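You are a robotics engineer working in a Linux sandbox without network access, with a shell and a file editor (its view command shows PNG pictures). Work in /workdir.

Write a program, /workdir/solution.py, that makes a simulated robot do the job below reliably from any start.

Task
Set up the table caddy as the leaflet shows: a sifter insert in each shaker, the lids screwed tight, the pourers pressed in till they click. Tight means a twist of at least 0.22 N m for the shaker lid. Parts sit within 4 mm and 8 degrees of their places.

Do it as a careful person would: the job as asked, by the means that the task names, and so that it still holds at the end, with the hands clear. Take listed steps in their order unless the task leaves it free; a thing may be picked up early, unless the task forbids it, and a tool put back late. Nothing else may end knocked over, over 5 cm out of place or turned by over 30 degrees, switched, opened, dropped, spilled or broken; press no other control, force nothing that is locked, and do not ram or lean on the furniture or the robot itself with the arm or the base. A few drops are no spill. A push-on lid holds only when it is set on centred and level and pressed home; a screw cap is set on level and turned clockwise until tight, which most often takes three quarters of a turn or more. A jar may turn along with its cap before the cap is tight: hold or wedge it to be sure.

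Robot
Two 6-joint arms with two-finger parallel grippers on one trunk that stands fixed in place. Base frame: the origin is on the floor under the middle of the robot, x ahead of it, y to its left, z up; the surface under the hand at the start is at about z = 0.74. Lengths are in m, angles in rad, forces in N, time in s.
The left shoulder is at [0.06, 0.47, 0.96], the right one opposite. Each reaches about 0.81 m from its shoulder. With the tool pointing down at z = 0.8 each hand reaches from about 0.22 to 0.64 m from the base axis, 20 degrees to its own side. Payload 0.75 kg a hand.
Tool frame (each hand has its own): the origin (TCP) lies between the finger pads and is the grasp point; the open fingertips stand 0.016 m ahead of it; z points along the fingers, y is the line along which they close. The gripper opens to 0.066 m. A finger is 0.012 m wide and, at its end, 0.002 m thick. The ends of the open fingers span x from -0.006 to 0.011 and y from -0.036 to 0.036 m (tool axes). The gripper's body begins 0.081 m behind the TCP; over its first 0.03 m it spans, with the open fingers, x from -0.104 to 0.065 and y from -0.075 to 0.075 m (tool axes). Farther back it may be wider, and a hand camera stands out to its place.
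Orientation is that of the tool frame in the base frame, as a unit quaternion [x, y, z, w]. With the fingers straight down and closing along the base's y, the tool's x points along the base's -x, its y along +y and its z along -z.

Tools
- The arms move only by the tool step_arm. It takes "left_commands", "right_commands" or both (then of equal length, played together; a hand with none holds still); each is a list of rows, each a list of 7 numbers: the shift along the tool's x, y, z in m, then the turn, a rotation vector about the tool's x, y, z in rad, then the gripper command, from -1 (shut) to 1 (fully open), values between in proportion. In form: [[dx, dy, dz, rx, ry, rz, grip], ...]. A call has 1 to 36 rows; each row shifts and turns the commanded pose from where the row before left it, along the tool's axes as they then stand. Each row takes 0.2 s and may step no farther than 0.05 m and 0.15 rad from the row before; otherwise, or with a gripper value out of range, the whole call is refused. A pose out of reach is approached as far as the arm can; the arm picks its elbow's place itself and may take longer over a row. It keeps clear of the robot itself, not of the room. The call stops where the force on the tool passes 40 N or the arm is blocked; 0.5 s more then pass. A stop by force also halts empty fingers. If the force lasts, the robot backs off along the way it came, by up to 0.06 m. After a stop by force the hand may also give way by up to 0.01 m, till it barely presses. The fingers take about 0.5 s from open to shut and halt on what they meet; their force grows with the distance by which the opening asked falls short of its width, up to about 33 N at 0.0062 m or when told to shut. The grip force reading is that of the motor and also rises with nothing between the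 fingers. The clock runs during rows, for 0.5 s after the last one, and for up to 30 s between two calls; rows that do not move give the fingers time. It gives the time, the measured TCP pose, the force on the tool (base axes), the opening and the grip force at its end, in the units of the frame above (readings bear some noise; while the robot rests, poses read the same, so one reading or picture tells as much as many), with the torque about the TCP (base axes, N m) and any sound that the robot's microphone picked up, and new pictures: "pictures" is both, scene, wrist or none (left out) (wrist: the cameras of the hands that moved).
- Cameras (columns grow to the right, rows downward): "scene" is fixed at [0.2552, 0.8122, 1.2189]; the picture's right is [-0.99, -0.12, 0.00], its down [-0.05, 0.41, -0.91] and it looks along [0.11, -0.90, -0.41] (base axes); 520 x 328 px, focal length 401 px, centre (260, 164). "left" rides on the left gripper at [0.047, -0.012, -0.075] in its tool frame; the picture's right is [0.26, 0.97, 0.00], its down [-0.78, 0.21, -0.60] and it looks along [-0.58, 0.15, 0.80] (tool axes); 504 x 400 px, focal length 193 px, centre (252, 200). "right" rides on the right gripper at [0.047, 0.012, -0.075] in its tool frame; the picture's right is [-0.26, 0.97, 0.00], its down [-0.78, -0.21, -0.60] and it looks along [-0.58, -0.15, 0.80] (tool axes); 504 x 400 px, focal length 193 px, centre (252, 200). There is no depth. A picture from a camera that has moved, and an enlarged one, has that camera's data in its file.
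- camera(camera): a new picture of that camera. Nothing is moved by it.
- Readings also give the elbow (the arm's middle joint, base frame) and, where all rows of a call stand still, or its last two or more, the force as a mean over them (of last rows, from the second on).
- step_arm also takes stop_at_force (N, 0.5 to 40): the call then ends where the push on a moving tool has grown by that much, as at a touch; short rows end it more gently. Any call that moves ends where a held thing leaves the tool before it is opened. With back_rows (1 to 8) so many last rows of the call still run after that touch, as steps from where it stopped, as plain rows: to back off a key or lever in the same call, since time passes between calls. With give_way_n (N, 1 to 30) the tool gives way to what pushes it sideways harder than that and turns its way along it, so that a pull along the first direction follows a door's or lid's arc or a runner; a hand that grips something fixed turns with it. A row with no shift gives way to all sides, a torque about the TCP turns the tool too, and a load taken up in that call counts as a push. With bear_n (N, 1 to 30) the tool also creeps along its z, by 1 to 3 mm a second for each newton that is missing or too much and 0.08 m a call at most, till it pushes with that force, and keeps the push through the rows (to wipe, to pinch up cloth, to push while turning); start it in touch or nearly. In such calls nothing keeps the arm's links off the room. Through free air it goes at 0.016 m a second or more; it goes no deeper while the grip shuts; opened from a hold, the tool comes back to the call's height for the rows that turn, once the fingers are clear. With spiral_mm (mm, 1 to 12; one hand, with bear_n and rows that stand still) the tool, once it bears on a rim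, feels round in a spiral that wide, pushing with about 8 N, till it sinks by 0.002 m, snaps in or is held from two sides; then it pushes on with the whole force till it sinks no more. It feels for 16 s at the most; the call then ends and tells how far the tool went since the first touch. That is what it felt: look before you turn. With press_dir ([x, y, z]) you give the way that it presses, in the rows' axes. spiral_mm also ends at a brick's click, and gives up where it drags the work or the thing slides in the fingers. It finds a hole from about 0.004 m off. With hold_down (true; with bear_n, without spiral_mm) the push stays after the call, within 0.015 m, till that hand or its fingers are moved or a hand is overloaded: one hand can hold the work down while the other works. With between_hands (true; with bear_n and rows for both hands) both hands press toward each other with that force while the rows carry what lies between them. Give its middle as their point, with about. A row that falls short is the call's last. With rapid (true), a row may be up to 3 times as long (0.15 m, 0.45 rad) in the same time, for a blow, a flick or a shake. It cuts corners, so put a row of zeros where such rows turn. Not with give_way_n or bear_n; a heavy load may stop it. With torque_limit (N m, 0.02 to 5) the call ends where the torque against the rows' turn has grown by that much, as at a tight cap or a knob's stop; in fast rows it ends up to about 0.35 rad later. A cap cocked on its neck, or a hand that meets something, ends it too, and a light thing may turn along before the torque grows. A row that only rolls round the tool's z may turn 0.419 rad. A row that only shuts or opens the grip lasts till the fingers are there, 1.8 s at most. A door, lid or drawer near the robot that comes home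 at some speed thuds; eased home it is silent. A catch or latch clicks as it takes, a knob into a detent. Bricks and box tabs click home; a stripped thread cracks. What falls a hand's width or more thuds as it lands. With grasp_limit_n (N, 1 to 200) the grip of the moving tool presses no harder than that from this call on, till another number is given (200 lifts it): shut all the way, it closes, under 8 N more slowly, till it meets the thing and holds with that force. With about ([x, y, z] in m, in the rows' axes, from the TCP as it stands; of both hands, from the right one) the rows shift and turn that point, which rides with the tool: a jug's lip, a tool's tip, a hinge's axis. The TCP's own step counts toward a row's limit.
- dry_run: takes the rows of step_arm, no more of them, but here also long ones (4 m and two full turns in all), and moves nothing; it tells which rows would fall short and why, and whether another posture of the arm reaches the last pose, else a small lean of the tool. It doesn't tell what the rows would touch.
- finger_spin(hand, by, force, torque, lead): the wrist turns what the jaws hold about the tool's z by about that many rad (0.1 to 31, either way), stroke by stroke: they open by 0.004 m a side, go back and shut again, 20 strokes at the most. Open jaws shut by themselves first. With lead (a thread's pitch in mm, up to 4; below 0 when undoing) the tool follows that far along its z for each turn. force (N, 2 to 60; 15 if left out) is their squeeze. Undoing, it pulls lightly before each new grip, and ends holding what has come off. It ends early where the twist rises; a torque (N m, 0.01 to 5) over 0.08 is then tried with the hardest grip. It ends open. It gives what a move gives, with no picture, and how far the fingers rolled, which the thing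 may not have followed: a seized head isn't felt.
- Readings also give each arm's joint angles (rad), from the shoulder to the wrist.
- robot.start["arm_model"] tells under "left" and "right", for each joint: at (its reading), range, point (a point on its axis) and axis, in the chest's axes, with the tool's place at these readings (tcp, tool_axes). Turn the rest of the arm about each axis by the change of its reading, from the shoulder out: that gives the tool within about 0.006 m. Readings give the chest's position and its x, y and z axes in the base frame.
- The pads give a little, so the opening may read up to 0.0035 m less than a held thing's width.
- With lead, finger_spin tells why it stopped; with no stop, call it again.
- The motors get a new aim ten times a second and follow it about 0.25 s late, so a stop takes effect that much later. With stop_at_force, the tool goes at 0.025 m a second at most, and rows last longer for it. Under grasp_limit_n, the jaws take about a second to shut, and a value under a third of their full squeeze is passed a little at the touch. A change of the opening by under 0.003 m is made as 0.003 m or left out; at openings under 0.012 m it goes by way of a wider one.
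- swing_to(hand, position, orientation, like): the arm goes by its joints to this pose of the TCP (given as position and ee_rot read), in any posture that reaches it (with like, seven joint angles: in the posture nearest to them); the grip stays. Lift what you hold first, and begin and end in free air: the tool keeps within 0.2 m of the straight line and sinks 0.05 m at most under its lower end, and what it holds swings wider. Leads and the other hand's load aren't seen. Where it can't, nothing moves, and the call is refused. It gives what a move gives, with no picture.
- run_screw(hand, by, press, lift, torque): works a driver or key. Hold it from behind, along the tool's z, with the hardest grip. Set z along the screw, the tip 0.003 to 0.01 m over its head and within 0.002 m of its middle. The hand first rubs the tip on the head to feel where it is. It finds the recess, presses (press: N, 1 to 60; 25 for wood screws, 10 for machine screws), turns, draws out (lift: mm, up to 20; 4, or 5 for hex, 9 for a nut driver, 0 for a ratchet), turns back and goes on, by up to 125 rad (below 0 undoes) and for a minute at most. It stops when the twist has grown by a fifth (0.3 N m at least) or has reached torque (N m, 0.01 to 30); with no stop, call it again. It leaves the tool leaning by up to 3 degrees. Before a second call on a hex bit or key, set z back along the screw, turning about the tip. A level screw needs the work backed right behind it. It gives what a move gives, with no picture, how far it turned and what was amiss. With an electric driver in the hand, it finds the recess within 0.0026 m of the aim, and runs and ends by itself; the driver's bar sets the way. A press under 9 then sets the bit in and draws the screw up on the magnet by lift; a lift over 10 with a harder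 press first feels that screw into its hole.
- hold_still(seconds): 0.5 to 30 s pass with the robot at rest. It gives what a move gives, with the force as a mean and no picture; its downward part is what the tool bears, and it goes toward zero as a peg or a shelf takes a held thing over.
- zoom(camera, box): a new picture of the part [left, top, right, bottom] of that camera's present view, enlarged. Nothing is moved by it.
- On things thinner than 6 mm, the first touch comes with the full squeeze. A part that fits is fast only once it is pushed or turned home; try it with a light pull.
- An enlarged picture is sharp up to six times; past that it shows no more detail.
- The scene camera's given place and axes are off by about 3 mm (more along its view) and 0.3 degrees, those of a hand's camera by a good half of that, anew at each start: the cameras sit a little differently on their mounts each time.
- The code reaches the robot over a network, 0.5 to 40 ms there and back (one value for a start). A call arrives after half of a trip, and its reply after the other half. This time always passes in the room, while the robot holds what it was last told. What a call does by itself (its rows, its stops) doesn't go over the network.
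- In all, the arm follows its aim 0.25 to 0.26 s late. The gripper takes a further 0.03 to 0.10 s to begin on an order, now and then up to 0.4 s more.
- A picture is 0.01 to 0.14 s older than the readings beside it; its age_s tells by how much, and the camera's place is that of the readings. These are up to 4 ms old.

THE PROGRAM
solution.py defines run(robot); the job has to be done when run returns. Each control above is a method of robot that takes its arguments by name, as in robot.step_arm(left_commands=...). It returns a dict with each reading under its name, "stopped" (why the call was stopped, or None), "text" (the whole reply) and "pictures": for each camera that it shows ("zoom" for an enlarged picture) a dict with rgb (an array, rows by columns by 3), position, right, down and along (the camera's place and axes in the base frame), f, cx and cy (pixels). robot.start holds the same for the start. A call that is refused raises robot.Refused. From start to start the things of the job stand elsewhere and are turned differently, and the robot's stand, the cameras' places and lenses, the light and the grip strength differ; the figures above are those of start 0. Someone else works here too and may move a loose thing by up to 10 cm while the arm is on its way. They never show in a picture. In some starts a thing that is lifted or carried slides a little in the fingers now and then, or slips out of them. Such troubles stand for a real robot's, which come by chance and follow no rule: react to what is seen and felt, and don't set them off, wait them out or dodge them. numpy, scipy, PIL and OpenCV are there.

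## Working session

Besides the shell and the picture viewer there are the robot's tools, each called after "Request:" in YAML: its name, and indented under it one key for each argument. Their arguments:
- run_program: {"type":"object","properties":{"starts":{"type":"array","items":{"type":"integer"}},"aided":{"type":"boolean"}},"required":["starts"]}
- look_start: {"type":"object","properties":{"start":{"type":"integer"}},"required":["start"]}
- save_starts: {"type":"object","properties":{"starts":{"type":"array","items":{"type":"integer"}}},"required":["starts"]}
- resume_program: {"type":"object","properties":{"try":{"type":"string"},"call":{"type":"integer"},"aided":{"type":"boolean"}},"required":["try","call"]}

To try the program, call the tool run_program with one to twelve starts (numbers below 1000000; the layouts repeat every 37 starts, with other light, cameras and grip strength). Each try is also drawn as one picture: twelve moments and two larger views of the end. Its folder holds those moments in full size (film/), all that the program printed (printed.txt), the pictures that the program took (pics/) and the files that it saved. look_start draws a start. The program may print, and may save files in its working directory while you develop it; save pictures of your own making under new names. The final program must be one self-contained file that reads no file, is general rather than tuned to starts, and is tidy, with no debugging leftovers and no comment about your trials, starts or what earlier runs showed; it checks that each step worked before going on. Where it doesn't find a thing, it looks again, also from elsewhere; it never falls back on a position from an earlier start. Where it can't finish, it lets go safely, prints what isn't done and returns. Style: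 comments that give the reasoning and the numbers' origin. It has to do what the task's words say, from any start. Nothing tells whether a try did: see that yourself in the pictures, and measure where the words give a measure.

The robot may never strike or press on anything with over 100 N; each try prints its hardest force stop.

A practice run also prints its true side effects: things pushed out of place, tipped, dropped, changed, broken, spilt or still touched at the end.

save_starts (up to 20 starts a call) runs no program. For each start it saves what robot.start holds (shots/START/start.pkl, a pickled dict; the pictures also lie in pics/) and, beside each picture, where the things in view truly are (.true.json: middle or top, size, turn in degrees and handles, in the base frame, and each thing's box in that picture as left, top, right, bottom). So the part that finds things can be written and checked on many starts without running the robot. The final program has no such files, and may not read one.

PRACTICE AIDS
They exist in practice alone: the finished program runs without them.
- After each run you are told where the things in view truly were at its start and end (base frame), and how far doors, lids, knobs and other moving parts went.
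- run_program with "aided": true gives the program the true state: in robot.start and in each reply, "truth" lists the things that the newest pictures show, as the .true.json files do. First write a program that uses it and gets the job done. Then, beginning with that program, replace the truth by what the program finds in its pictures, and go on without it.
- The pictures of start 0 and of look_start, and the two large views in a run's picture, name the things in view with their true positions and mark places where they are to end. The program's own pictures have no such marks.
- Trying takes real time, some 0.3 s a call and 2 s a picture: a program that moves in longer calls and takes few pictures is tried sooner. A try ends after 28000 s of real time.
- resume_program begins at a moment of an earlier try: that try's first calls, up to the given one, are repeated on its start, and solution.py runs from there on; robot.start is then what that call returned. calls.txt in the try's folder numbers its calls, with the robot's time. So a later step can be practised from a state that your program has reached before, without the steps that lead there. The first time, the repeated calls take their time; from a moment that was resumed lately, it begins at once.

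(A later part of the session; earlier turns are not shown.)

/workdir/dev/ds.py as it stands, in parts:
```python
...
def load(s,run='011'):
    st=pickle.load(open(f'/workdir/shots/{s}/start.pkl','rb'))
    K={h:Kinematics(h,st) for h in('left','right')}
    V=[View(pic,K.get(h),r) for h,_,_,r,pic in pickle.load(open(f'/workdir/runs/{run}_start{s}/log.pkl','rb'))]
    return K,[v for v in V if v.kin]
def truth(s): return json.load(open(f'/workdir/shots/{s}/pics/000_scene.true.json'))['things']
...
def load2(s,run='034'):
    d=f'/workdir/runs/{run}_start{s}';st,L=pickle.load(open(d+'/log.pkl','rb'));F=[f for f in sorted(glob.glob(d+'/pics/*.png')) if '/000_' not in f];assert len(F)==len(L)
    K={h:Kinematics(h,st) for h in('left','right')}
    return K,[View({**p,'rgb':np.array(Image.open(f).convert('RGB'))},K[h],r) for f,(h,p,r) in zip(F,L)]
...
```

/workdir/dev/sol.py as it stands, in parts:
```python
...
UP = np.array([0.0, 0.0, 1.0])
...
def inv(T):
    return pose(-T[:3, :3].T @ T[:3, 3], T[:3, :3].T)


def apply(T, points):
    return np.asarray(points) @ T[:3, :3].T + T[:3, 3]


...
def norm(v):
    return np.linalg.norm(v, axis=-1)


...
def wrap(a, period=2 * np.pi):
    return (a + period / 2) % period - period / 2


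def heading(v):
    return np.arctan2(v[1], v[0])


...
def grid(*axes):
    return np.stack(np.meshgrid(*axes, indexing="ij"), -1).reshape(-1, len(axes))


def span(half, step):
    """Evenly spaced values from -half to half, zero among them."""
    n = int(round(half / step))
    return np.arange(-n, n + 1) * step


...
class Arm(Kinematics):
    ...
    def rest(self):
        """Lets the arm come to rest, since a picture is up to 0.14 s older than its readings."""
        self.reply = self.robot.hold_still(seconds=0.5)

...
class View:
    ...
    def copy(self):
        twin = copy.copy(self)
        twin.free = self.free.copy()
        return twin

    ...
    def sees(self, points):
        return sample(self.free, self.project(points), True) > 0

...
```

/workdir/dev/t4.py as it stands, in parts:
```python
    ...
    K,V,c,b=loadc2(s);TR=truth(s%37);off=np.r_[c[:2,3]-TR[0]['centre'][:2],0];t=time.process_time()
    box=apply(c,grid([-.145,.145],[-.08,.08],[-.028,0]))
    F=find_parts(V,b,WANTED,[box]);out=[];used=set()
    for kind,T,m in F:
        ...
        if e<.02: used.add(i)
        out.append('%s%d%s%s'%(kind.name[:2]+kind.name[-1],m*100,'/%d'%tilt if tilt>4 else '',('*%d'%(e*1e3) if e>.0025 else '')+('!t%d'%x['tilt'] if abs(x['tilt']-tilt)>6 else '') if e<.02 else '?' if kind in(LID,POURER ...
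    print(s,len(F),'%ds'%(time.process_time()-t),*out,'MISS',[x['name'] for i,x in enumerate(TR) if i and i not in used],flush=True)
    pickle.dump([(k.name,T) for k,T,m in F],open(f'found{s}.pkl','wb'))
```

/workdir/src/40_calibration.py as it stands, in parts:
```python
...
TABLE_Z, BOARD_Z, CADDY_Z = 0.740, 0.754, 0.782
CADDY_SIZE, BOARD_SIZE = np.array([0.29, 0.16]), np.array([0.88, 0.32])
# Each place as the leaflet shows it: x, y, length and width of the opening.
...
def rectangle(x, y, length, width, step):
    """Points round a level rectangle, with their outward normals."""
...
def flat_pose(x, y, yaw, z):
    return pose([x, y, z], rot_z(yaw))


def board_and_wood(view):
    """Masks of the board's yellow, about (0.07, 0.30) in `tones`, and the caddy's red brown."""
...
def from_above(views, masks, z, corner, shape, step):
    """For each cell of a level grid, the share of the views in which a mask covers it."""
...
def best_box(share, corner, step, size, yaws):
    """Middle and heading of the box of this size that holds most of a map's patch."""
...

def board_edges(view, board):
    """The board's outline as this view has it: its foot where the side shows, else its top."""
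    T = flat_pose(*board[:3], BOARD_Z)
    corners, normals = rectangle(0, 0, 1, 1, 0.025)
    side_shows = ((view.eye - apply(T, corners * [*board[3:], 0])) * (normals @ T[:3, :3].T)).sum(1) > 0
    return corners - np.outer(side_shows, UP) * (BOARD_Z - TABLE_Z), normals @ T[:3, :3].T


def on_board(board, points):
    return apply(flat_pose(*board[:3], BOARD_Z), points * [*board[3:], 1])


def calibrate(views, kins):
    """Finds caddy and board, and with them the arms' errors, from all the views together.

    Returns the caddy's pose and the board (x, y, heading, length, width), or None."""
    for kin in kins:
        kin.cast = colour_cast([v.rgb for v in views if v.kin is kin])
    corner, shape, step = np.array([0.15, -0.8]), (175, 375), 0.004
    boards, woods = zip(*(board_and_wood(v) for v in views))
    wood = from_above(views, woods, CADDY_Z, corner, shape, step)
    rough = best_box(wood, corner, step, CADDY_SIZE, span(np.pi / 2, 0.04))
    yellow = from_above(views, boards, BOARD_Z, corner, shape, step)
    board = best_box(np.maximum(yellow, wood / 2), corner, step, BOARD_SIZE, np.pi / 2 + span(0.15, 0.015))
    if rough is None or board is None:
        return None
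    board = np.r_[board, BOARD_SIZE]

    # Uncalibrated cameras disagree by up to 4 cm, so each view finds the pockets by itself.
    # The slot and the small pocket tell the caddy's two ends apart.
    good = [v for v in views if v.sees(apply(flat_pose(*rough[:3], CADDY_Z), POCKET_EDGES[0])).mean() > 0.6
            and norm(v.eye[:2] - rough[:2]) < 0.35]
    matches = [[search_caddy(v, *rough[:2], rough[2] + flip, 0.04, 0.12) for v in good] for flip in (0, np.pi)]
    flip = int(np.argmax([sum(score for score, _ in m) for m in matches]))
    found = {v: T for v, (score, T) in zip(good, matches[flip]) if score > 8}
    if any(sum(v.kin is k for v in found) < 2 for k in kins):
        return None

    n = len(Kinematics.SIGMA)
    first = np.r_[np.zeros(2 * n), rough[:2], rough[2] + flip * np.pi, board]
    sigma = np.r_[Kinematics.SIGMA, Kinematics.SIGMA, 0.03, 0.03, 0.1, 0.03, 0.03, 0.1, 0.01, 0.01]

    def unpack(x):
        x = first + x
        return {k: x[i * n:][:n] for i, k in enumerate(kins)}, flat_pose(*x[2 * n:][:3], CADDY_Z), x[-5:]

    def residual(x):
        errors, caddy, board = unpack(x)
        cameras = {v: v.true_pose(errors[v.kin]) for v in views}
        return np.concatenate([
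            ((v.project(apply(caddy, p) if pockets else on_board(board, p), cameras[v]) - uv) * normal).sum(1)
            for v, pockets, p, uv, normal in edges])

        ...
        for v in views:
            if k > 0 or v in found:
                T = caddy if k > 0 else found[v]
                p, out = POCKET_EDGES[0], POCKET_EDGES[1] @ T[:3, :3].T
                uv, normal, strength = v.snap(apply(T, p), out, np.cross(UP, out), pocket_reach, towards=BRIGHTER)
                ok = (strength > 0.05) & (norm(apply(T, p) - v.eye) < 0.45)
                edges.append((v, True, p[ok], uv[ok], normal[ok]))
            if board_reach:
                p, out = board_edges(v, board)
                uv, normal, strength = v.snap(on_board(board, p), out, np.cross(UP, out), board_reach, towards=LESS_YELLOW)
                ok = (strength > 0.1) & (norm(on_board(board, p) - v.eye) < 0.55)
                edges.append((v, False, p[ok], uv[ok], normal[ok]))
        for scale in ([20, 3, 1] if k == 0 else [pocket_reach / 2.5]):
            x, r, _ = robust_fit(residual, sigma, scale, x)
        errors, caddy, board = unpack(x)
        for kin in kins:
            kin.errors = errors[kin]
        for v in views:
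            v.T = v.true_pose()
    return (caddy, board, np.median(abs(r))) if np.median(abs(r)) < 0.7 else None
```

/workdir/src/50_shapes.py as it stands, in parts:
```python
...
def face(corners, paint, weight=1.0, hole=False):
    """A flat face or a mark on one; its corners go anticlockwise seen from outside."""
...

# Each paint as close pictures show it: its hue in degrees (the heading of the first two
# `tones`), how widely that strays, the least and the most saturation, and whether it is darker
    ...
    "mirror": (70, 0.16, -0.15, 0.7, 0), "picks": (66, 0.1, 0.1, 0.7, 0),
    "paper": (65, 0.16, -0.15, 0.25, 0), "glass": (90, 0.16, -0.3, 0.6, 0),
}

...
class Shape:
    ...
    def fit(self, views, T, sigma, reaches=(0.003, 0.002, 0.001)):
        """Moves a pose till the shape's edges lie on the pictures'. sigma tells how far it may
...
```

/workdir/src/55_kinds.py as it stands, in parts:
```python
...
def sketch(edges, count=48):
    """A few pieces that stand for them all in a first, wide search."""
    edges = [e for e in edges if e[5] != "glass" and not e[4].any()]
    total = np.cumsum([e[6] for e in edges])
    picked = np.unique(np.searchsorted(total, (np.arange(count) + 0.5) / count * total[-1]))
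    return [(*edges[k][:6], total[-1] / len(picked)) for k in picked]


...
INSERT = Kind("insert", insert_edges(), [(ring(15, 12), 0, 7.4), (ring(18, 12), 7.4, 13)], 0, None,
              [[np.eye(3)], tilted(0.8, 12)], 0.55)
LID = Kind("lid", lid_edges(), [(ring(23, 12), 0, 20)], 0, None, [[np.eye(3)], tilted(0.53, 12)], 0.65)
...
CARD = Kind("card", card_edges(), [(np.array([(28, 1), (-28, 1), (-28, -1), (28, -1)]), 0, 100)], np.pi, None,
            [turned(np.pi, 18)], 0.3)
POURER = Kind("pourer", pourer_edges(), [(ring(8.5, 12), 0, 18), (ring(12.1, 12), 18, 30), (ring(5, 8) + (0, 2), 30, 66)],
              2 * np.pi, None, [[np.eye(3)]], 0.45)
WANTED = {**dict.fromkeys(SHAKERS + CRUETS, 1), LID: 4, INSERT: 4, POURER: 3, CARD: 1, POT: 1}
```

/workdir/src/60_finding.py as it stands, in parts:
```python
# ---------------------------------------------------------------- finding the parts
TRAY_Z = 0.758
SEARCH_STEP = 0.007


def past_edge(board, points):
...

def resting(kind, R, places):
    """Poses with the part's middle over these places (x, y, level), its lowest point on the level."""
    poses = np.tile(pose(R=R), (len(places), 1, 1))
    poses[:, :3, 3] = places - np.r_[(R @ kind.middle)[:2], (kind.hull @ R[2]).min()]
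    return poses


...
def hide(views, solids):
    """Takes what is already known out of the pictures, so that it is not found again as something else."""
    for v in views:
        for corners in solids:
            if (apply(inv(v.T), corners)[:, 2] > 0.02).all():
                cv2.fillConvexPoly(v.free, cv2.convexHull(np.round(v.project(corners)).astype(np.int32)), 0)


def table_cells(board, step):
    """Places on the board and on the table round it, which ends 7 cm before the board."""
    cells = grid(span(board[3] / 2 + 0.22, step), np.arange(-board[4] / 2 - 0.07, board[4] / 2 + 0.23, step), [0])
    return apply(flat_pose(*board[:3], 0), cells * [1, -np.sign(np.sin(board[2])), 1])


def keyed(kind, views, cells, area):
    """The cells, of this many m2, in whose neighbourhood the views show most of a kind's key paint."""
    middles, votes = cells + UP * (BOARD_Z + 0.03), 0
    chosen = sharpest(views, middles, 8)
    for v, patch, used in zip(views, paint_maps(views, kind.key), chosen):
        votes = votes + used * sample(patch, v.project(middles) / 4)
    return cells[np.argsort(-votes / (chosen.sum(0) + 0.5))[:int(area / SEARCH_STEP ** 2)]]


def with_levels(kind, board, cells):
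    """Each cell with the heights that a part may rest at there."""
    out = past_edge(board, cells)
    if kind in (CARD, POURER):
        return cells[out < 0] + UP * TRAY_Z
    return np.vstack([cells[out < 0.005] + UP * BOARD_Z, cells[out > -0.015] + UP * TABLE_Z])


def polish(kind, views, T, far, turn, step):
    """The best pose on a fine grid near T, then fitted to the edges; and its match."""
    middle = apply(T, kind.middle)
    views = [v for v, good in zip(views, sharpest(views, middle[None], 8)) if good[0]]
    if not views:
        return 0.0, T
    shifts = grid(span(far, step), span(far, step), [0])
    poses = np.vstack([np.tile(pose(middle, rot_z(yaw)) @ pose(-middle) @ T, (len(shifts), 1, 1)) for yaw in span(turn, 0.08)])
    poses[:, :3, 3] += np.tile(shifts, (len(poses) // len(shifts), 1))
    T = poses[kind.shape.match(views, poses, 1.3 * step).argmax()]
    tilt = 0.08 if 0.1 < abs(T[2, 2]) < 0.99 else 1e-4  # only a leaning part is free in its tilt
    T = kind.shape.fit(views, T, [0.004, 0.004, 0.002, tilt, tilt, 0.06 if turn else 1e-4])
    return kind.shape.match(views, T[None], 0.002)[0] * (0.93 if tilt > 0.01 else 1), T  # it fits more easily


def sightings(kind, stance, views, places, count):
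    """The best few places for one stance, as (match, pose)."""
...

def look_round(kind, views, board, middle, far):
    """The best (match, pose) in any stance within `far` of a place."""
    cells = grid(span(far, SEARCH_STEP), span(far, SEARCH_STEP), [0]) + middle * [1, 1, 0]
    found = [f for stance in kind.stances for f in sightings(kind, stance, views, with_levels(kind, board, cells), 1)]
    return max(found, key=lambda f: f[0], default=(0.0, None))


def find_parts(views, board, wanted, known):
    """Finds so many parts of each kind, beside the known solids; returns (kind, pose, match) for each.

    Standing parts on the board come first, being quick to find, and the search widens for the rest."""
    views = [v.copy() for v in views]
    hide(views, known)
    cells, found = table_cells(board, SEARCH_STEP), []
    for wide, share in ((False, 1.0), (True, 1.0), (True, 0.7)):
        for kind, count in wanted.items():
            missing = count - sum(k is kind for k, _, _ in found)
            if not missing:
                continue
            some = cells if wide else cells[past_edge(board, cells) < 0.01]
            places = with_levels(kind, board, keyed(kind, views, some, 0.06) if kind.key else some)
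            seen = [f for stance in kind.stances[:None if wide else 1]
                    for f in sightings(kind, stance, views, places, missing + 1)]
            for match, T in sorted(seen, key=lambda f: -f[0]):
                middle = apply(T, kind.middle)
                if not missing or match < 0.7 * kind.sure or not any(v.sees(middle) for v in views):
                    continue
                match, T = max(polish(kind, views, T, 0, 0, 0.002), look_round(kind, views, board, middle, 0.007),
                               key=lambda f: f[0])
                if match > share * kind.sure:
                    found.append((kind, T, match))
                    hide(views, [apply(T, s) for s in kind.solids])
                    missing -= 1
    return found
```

```bash
cd /workdir; python3 - <<'F'
s=open('src/40_calibration.py').read()
s=s.replace("np.array([0.29, 0.16]), np.array([0.88, 0.32])","np.array([0.29, 0.16]), np.array([0.32, 0.88])")
a=s.index('def board_edges');b=s.index('def calibrate')
s=s[:a]+'''def board_edges(view, board):
    """The board's outline as this view has it: its foot where the side shows, else its top."""
    points, normals = rectangle(0, 0, *BOARD_SIZE, 0.015)
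    side_shows = ((apply(inv(board), view.eye) - points) * normals).sum(1) > 0
    return points - np.outer(side_shows, UP) * (BOARD_Z - TABLE_Z), normals


'''+s[b:]
s=s.replace("Returns the caddy's pose and the board (x, y, heading, length, width), or None.","Returns the poses of the caddy and of the board's top, or None.")
s=s.replace("np.pi / 2 + span(0.15, 0.015))","span(0.15, 0.015))").replace("    board = np.r_[board, BOARD_SIZE]\n","")
s=s.replace("0.03, 0.03, 0.1, 0.03, 0.03, 0.1, 0.01, 0.01]","0.03, 0.03, 0.1, 0.03, 0.03, 0.1]")
s=s.replace("return {k: x[i * n:][:n] for i, k in enumerate(kins)}, flat_pose(*x[2 * n:][:3], CADDY_Z), x[-5:]",
 "return ({k: x[i * n:][:n] for i, k in enumerate(kins)},\n                flat_pose(*x[-6:-3], CADDY_Z), flat_pose(*x[-3:], BOARD_Z))")
s=s.replace("apply(caddy, p) if pockets else on_board(board, p)","apply(caddy if pockets else board, p)")
s=s.replace('''                p, out = board_edges(v, board)
''','''                p, out = board_edges(v, board)
                out = out @ board[:3, :3].T
''').replace("on_board(board, p)","apply(board, p)")
s=s.replace("return (caddy, board, np.median(abs(r))) if","return (caddy, board) if")
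open('src/40_calibration.py','w').write(s)

s=open('src/50_shapes.py').read()
s=s.replace('''# Each paint as''','''def on_leaflet(left, right, low, high):
    """An oblong on the leaflet, which leans back by 30 degrees; x points away from its reader."""
    return np.array([(v / 2, -u, v * 0.866) for u, v in [(left, low), (right, low), (right, high), (left, high)]])


def leaflet_edges():
    """The sheet, and its dark plan of the caddy."""
    return face(on_leaflet(-212, 212, 3, 303), "paper", 0.3)[::3] + face(on_leaflet(38, 162, 15, 83), "brown")[::2]


# Each paint as''')
s=s.replace('''"glass": (90, 0.16, -0.3, 0.6, 0),''','''"glass": (90, 0.16, -0.3, 0.6, 0),
    "brown": (42, 0.25, 0.05, 3, -1),''')
open('src/50_shapes.py','w').write(s)

s=open('src/55_kinds.py').read()
s=s.replace('''not e[4].any()]''','''(not e[4].any() or e[4][2] == 1)]''')
open('src/55_kinds.py','w').write(s)
F
cat > src/58_world.py <<'F'
# ---------------------------------------------------------------- what stands where
TRAY_Z, TRAY_SIZE = 0.758, np.array([0.13, 0.195])
POCKET_DEPTH = 0.020
MAP_CORNER, MAP_STEP, MAP_SHAPE = np.array([0.0, -0.9]), 0.003, (360, 600)
MARGINS = (0.002, 0.005, 0.010, 0.020)  # room kept to the side, from the least to the wanted


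def box(x, y, z):
    return grid(x, y, z)


def past_edge(T, size, points):
    """How far points lie outside a level oblong; below zero within it."""
    return (abs(apply(inv(T), points)[..., :2]) - size / 2).max(-1)


class Part:
    """A part of the job. `seat` is the place that it sits in; it is `done` once it stays there."""

    def __init__(self, kind, T):
        self.kind, self.pose, self.seat, self.done = kind, T, None, False
        self.failed = []  # tool poses at which taking it has gone wrong

    @property
    def middle(self):
        return apply(self.pose, self.kind.middle)

    @property
    def solids(self):
        return [apply(self.pose, s) for s in self.kind.solids]


class Heights:
    """How high the things reach over each spot of the table, widened by each of the MARGINS."""

    def __init__(self, solids):
        heights = np.zeros(MAP_SHAPE, np.float32)
        for corners in sorted(solids, key=lambda s: s[:, 2].max()):
            cells = np.round(((corners[:, :2] - MAP_CORNER) / MAP_STEP - 0.5) * 16).astype(np.int32)
            cv2.fillConvexPoly(heights, cv2.convexHull(cells[:, ::-1].copy()), float(corners[:, 2].max()), shift=4)
        self.plain = heights.ravel()
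        self.wide = []
        for margin in MARGINS:  # filling has already added half a cell
            n = int(margin / MAP_STEP)
            disc = norm(grid(span(n, 1), span(n, 1))) <= n + 0.3
            self.wide.append(cv2.dilate(heights, disc.reshape(2 * n + 1, -1).astype(np.uint8)).ravel())

    @staticmethod
    def cells(x, y):
        i = np.clip((x - MAP_CORNER[0]) / MAP_STEP, 0, MAP_SHAPE[0] - 1).astype(np.int32)
        j = np.clip((y - MAP_CORNER[1]) / MAP_STEP, 0, MAP_SHAPE[1] - 1).astype(np.int32)
        return i * MAP_SHAPE[1] + j

    def room(self, poses, points, spare=0.0):
        """How many of the MARGINS a body keeps at each pose; `spare` is its room beneath."""
        points = np.float32(np.c_[points, np.ones(len(points))].T)
        kept = np.zeros(len(poses), int)
        for k in range(0, len(poses), 1000):
            x, y, z = (np.float32(poses[k:k + 1000, axis]) @ points for axis in range(3))
            cells, z = self.cells(x, y), z - np.float32(spare)
            kept[k:k + 1000] = sum((wide.take(cells) < z).all(1) for wide in self.wide)
        return kept


class World:
    """Poses of the board's top, the caddy, the tray and the leaflet; and the parts."""

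    def __init__(self, board, caddy):
        self.board, self.caddy = board, caddy
        self.tray = self.leaflet = None
        self.holders, self.parts = [], []

    def of(self, *kinds):
        return [p for p in self.parts if p.kind in kinds]

    def caddy_solid(self):
        return apply(self.caddy, box([-0.145, 0.145], [-0.08, 0.08], [BOARD_Z - CADDY_Z, 0]))

    def furniture(self):
        """The room's measures are counted from the board's middle, as pictures of it give them."""
        solids = [apply(self.board, s) for s in (
            box([-0.21, 1], [-1, 1], [TABLE_Z - BOARD_Z]),
            box([-0.16, 0.16], [-0.44, 0.44], [0]),
            box([-1, 1], [-1, -0.6], [2]),  # the wall
            box([0.05, 0.35], [0.54, 0.85], [0.06]))]  # the towel
        solids.append(box([0, 0.13], [-0.3, 0.3], [2]))  # the robot's own trunk
        if self.tray is not None:
            solids.append(apply(self.tray, box(*np.outer(TRAY_SIZE / 2, [-1, 1]), [0])))
        if self.leaflet is not None:  # as steps, and as a block over its stand
            solids += [apply(self.leaflet, box([x - 0.01, 0.22], [-0.215, 0.215], [1.73 * x + 0.005]))
                       for x in np.arange(1, 16) / 100]
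        return solids + self.holders

    def heights(self, *without):
        return Heights(self.furniture() + [self.caddy_solid()]
                       + [s for p in self.parts if p not in without for s in p.solids])
F
python3 - <<'F'
s=open('/workdir/src/60_finding.py').read()
a=s.index('def resting')
s='''# ---------------------------------------------------------------- finding the parts
SEARCH_STEP = 0.007


'''+s[a:]
a=s.index('def table_cells');b=s.index('def keyed')
s=s[:a]+'''def table_cells(board):
    """Places on the board and on the table round it, from its front edge and the wall on."""
    return apply(board, grid(np.arange(-0.21, 0.39, SEARCH_STEP), np.arange(-0.6, 0.6, SEARCH_STEP), [0])) * [1, 1, 0]


'''+s[b:]
a=s.index('def with_levels');b=s.index('def polish')
s=s[:a]+'''def places_for(kind, stance, world, cells):
    """The cells where a part may rest in this stance, each with the height of what bears it."""
    board, tray = past_edge(world.board, BOARD_SIZE, cells), past_edge(world.tray, TRAY_SIZE, cells)
    upright = stance[0][2, 2]
    if kind in (CARD, POURER) and upright > 0.99:  # these stand only in their holders
        return cells[tray < 0] + UP * TRAY_Z
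    if kind in (LID, INSERT) and 0.1 < upright < 0.99:
        return cells[abs(board - 0.005) < 0.012] + UP * TABLE_Z
    rim = 0.012 if kind is INSERT else 0  # the tray's white corners would pass for inserts
    return np.vstack([cells[tray < -rim] + UP * TRAY_Z, cells[(board < 0.005) & (tray > rim)] + UP * BOARD_Z,
                      cells[board > 0] + UP * TABLE_Z])


'''+s[b:]
s=s.replace('def look_round(kind, views, board, middle, far)','def look_round(kind, views, world, middle, far)')
s=s.replace('for f in sightings(kind, stance, views, with_levels(kind, board, cells), 1)]','\n             for f in sightings(kind, stance, views, places_for(kind, stance, world, cells), 1)]').replace('kind.stances \n','kind.stances\n')
a=s.index('def find_parts')
s=s[:a]+'''def find_tray(views, world):
    """The tray is the one large patch on the board that is neither yellow nor wood."""
    corner, shape, step = np.array([0.15, -0.8]), (175, 375), 0.004
    grey = from_above(views, [~np.logical_or(*board_and_wood(v)) for v in views], TRAY_Z, corner, shape, step)
    cells = grid(corner[0] + np.arange(shape[0]) * step, corner[1] + np.arange(shape[1]) * step, [0])
    grey *= (past_edge(world.board, BOARD_SIZE, cells) < -0.01).reshape(shape)
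    tray = best_box(grey, corner, step, TRAY_SIZE, span(np.pi / 2, 0.04))
    return None if tray is None else flat_pose(*tray, TRAY_Z)


def find_leaflet(views, world):
    """It stands behind the board and faces the robot."""
    poses = np.array([world.board @ flat_pose(*t, TABLE_Z - BOARD_Z)
                      for t in grid(np.arange(0.16, 0.3, 0.008), span(0.2, 0.008), span(0.24, 0.04))])
    return LEAFLET.fit(views, poses[LEAFLET.match(views, poses, 0.006).argmax()],
                       [0.005, 0.005, 1e-4, 1e-4, 1e-4, 0.03], (0.006, 0.003))


def find_parts(views, world):
    """Adds the parts that the world still lacks, and returns faint sightings of any not found.

    Standing parts on the board come first, being quick to find; the search widens for the rest."""
    views = [v.copy() for v in views]
    hide(views, [world.caddy_solid()] + [s for p in world.parts for s in p.solids]
         + [apply(world.leaflet, on_leaflet(-212, 212, 0, 303) / 1000)])
    cells, faint = table_cells(world.board), []
    for wide in (False, True):
        for kind, count in WANTED.items():
            missing = count - len(world.of(kind))
            if not missing:
                continue
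            some = cells if wide else cells[past_edge(world.board, BOARD_SIZE, cells) < 0.01]
            some = keyed(kind, views, some, 0.06) if kind.key else some
            seen = [f for stance in kind.stances[:None if wide else 1]
                    for f in sightings(kind, stance, views, places_for(kind, stance, world, some), missing + 1)]
            for match, T in sorted(seen, key=lambda f: -f[0]):
                middle = apply(T, kind.middle)
                if not missing or match < 0.5 * kind.sure or not any(v.sees(middle) for v in views):
                    continue
                match, T = max(polish(kind, views, T, 0, 0, 0.002), look_round(kind, views, world, middle, 0.007),
                               key=lambda f: f[0])
                if match > kind.sure:
                    world.parts.append(Part(kind, T))
                    world.parts[-1].match = match
                    hide(views, world.parts[-1].solids)
                    missing -= 1
                elif wide:
                    faint.append((match / kind.sure, kind, middle))
    return sorted((f for f in faint if len(world.of(f[1])) < WANTED[f[1]]), key=lambda f: -f[0])
'''
open('/workdir/src/60_finding.py','w').write(s)
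s=open('/workdir/src/55_kinds.py').read()
s+='LEAFLET = Shape(leaflet_edges())\n'
open('/workdir/src/55_kinds.py','w').write(s)
F
cd dev; cat > tcal2.py <<'F'
from ds import *
import time
for s in map(int,sys.argv[1:]):
    K,V=load2(s);t=time.process_time()
    r=calibrate(V[::3],list(K.values()))
    if r is None: print(s,'FAIL');continue
    c,b=r;T=truth(s%37);tr=T[0]
    print(s,'%.1fs'%(time.process_time()-t),(c[:2,3]-tr['centre'][:2])*1e3,'%.1f'%np.degrees(wrap(heading(c[:,0])-np.radians(tr['yaw']))),b[:2,3],'%.1f'%np.degrees(heading(b[:,0])))
    pickle.dump(({h:k.errors for h,k in K.items()},c,b),open(f'cal{s}.pkl','wb'))
F
python3 - <<'F'
s=open('t4.py').read()
s=s.replace("""    box=apply(c,grid([-.145,.145],[-.08,.08],[-.028,0]))
    F=find_parts(V,b,WANTED,[box]);""","""    W=World(b,c);W.tray=find_tray(V[::3],W);W.leaflet=find_leaflet(V[::3],W);t1=time.process_time()-t
    faint=find_parts(V,W);F=[(p.kind,p.pose,p.match) for p in W.parts];""")
s=s.replace("flush=True)","[(round(m,2),k.name,p) for m,k,p in faint[:3]],'%.1f'%t1,*[np.r_[(inv(b)@T)[:2,3],heading(T[:,0])] for T in(W.tray,W.leaflet)],flush=True)")
s=s.replace("pickle.dump([(k.name,T) for k,T,m in F],","pickle.dump((b,c,W.tray,W.leaflet,[(k.name,T) for k,T,m in F]),")
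s=s.replace("if e<.02 else '?'","if e<.02 else '?'").replace("*out,","*[o for o in out if '!' in o or '/' in o or int(o[3:5])<45],")
open('t4.py','w').write(s)
F
export OMP_NUM_THREADS=1 OPENBLAS_NUM_THREADS=1; A="37 40 45 46 51 57";B="61 62 64 65 71 73"; (python3 tcal2.py $A & sleep 2; python3 tcal2.py $B; wait); (python3 t4.py $A & sleep 2; python3 t4.py $B; wait)
```

```text
37 8.0s [ 5.558 -1.726] -0.3 [ 0.451 -0.071] -0.2
40 8.6s [ 6.601 -4.493] -0.4 [ 0.536 -0.019] 0.6
45 7.8s [-2.866 -1.124] -0.6 [ 0.493 -0.022] -0.0
46 7.1s [ 0.297 -4.109] -0.5 [ 0.446 -0.074] -0.5
51 7.5s [1.706 4.57 ] 0.1 [ 0.447 -0.117] 0.2
57 7.0s [-2.465  0.479] 0.3 [ 0.493 -0.02 ] 0.2
61 8.9s [2.331 2.361] 0.4 [ 0.498 -0.018] 0.4
62 7.1s [ 2.828 -1.006] 0.0 [ 0.448 -0.021] -0.3
64 8.2s [10.405  0.476] -0.2 [ 0.507 -0.071] -0.1
65 6.8s [0.504 2.648] -0.1 [ 0.496 -0.118] -0.1
71 7.1s [2.126 1.699] 0.4 [ 0.447 -0.019] 0.5
73 6.9s [-3.152  5.424] 0.6 [ 0.442 -0.015] 0.6
37 20 7s lid75/31 tos49*8!t31 chl67/89*3 MISS [] [] 1.6 [-0.032 -0.281 -0.04 ] [ 0.21  -0.033 -0.087]
61 20 8s oro44*2 lid70/34? lid67/33? cad37*2 oll44/89*3 vir40/89*9 MISS [] [] 1.6 [-0.03  -0.278  0.04 ] [ 0.204 -0.017  0.06 ]
40 20 8s cad44*2 oll51/89*3 vir40/89*3 int59/48*4 MISS [] [] 1.3 [-0.033 -0.281  0.04 ] [0.221 0.016 0.085]
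62 20 7s lid75/29 che72/89*3 vir57/89*3 MISS [] [] 1.3 [-0.029 -0.279 -0.04 ] [ 0.209  0.036 -0.021]
45 20 11s sat48/90*7 chl59/89*4 tos65/90*2 MISS [] [] 1.2 [-0.031 -0.278  0.04 ] [ 0.204 -0.06  -0.127]
64 20 10s sat42 lid73/31 cad42*3 oll51/89*3 tos47/89 MISS [] [] 1.3 [-0.032 -0.277  0.04 ] [ 0.214 -0.04   0.081]
46 20 8s sat66/89*5 chl61/89*3 int63/45*3 MISS [] [] 1.4 [-0.029 -0.278  0.04 ] [ 0.19  -0.005 -0.033]
65 19 11s lid77/37? lid71/30? cad38*3 chl61/89*4 vir51/89*6 MISS ['toothpick pot'] [(np.float64(0.92), 'toothpicks', array([ 0.695, -0.498,  0.766])), (np.float64(0.9), 'toothpicks', array([ 0.705, -0.503,  0.75 ])), (np.float64(0.64), 'toothpicks', array([0.692, 0.054, 0.755]))] 1.3 [-0.03  -0.278  0.04 ] [0.2   0.058 0.103]
51 18 7s chs44 tos51/25*6!t0 MISS ['sifter insert', 'olive oil cruet'] [(np.float64(0.92), 'insert', array([0.612, 0.24 , 0.756])), (np.float64(0.59), 'insert', array([ 0.288, -0.379,  0.755])), (np.float64(0.59), 'insert', array([ 0.466, -0.469,  0.765]))] 1.3 [-0.03  -0.279  0.04 ] [ 0.214 -0.048  0.027]
71 20 8s che71/89 chl67/89*4 MISS [] [] 1.4 [-0.031 -0.28   0.04 ] [ 0.205 -0.055 -0.085]
57 20 10s cad38 vir46/89*6 tos61/90 MISS [] [] 1.3 [-0.032 -0.28   0.   ] [ 0.21  -0.037  0.063]
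73 20 8s int63/44*4 oll52/89*5 chl62/89*6 int61/43*3 MISS [] [] 1.4 [-0.031 -0.281  0.04 ] [ 0.204  0.009 -0.131]
```

```bash
cd /workdir; for r in 022 023 024 025; do echo "#### $r"; sed -n '/^def run(robot):/,/^_run=run/p' runs/${r}_start5/solution.py | grep -n 'seat(\|pick(' | cut -c1-330; done; cut -c1-200 runs/024_start5/printed.txt | tail -12; python3 -c "
import pickle;s=pickle.load(open('shots/0/start.pkl','rb'));print(s['arm_model']['right']['range'])"
```

```text
#### 022
4:    M2=seat(L,G,P,d,.030,.15,.003,.003,.020,.002)
6:    O=pose(np.array([.465,.071,.754])+off+[.001,0,0]);G=pick(L,O,grasp(.012,-1.0,.55),.056)
9:    d=compass(-1+np.pi);M2=seat(L,G,M,d,.015,.15,.002,.002,.0075,.0015);st(L,'in');snapv(L,'in',M[:3,3],.04)
12:    O=pose(np.array([.32,.023,.754])+off+[.001,0,0]);G=pick(L,O,grasp(.013,-1.0,.55),.064)
17:    M2=seat(L,G,M,d,.020,.15,-.002,.002,.014,.0015);st(L,'on');snapv(L,'on',M[:3,3],.04);snapv(R,'onR',M[:3,3],.04);print(tru(L,'lid',M[:3,3]))
#### 023
3:    O=pose(np.array([.32,.023,.754])+off+[.001,0,0]);G=pick(L,O,grasp(.013,-1.0,.55),.064)
#### 024
3:    O=pose(np.array([.32,.023,.754])+off+[.001,0,0]);G=pick(L,O,grasp(.013,-1.0,.55),.064)
6:    M2=seat(L,G,M,d,.020,.12,-.002,.002,.014,.0015);st(L,'on');snapv(L,'on',M[:3,3],.04);snapv(R,'onR',M[:3,3],.04);print(tru(L,'lid',M[:3,3]))
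#### 025
[0.002 0.003 0.082]
[ 0.2  0.3 -0.3] [-0.2 -0.1 -2.1] [-0.1  0.4 -6.5] [ 0.6 -2.4 -7.1] 10.1
on [ 0.426  -0.0822  0.8615]  F [3.9, -7.3, 10.1] T [0.25, 0.3, -0.04] g 0.0445 24.0
(array([ 0.434, -0.085,  0.85 ]), -127.0, 2)
(array([ 0.432, -0.083,  0.845]), -127.0, 0)
0 [-0.02, np.float64(-0.0), 0.12, np.float64(0.2)] [ 0.432 -0.083  0.844] 175.0 0 87.0 (array([ 0.474, -0.118,  0.768]), -90.0)
1 [0.05, np.float64(-0.4), 0.11, np.float64(0.1)] [ 0.432 -0.083  0.844] 119.0 0 88.0 (array([ 0.474, -0.118,  0.768]), -90.0)
2 [-0.03, np.float64(-0.3), 0.18, np.float64(-0.3)] [ 0.432 -0.083  0.844] 63.0 0 88.0 (array([ 0.474, -0.118,  0.768]), -90.0)
3 [0.03, np.float64(-0.2), 0.08, np.float64(-0.0)] [ 0.432 -0.083  0.843] 7.0 0 87.0 (array([ 0.474, -0.118,  0.768]), -90.0)
4 [0.04, np.float64(-0.1), 0.12, np.float64(0.1)] [ 0.432 -0.083  0.843] -50.0 0 88.0 (array([ 0.474, -0.118,  0.768]), -90.0)
5 [-0.02, np.float64(-0.1), 0.07, np.float64(-0.1)] [ 0.432 -0.083  0.842] -106.0 0 88.0 (array([ 0.474, -0.118,  0.768]), -90.0)
6 [0.02, np.float64(-0.4), 0.09, np.float64(-0.1)] [ 0.432 -0.083  0.842] -162.0 0 87.0 (array([ 0.474, -0.118,  0.768]), -90.0)
[[-3.05433, 3.05433], [-1.81514, 1.22173], [0.0, 0.0], [0.03491, 3.10669], [-3.05433, 3.05433], [-1.8326, 2.19911], [-3.05433, 3.05433]]
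```

```bash
cd /workdir; sed -n '/^def run(robot):/,/^_run=run/p' runs/022_start5/solution.py | sed -n '7,8p;13,16p' | cut -c1-300;  sed -n '/^def run(robot):/,/^_run=run/p' runs/024_start5/solution.py | sed -n '4,5p' | cut -c1-300
```

```text
    snapv(L,'insert',(L.pose@inv(G))[:3,3],.04)
    M=pose(s+off+[0,0,.039]);L.line(shifted(M,UP*.04)@G);snapv(L,'over',M[:3,3]+UP*.015,.05);snapv(R,'overR',M[:3,3]+UP*.015,.05)
    snapv(L,'lid',(L.pose@inv(G))[:3,3],.04)
    L.line(pose([.40,-.08,.95],rot(compass(-1-np.pi/2)*.7))@G);snapv(R,'lidR',(L.pose@inv(G))[:3,3],.04)
    s=tru(L,'oregano')[0];M=pose(s+off+[0,0,.039+.0056]);L.line(shifted(M,UP*.03)@G)
    pickle.dump((G,M),open('/workdir/dev/tmp2.pkl','wb'));store('5d',L,R,c,b)
    s=tru(L,'oregano')[0];M=pose(s+off+[0,0,.039+.0056]);L.line(shifted(M,UP*.03)@G)
    print(tru(L,'lid',M[:3,3])[0]-s)
```

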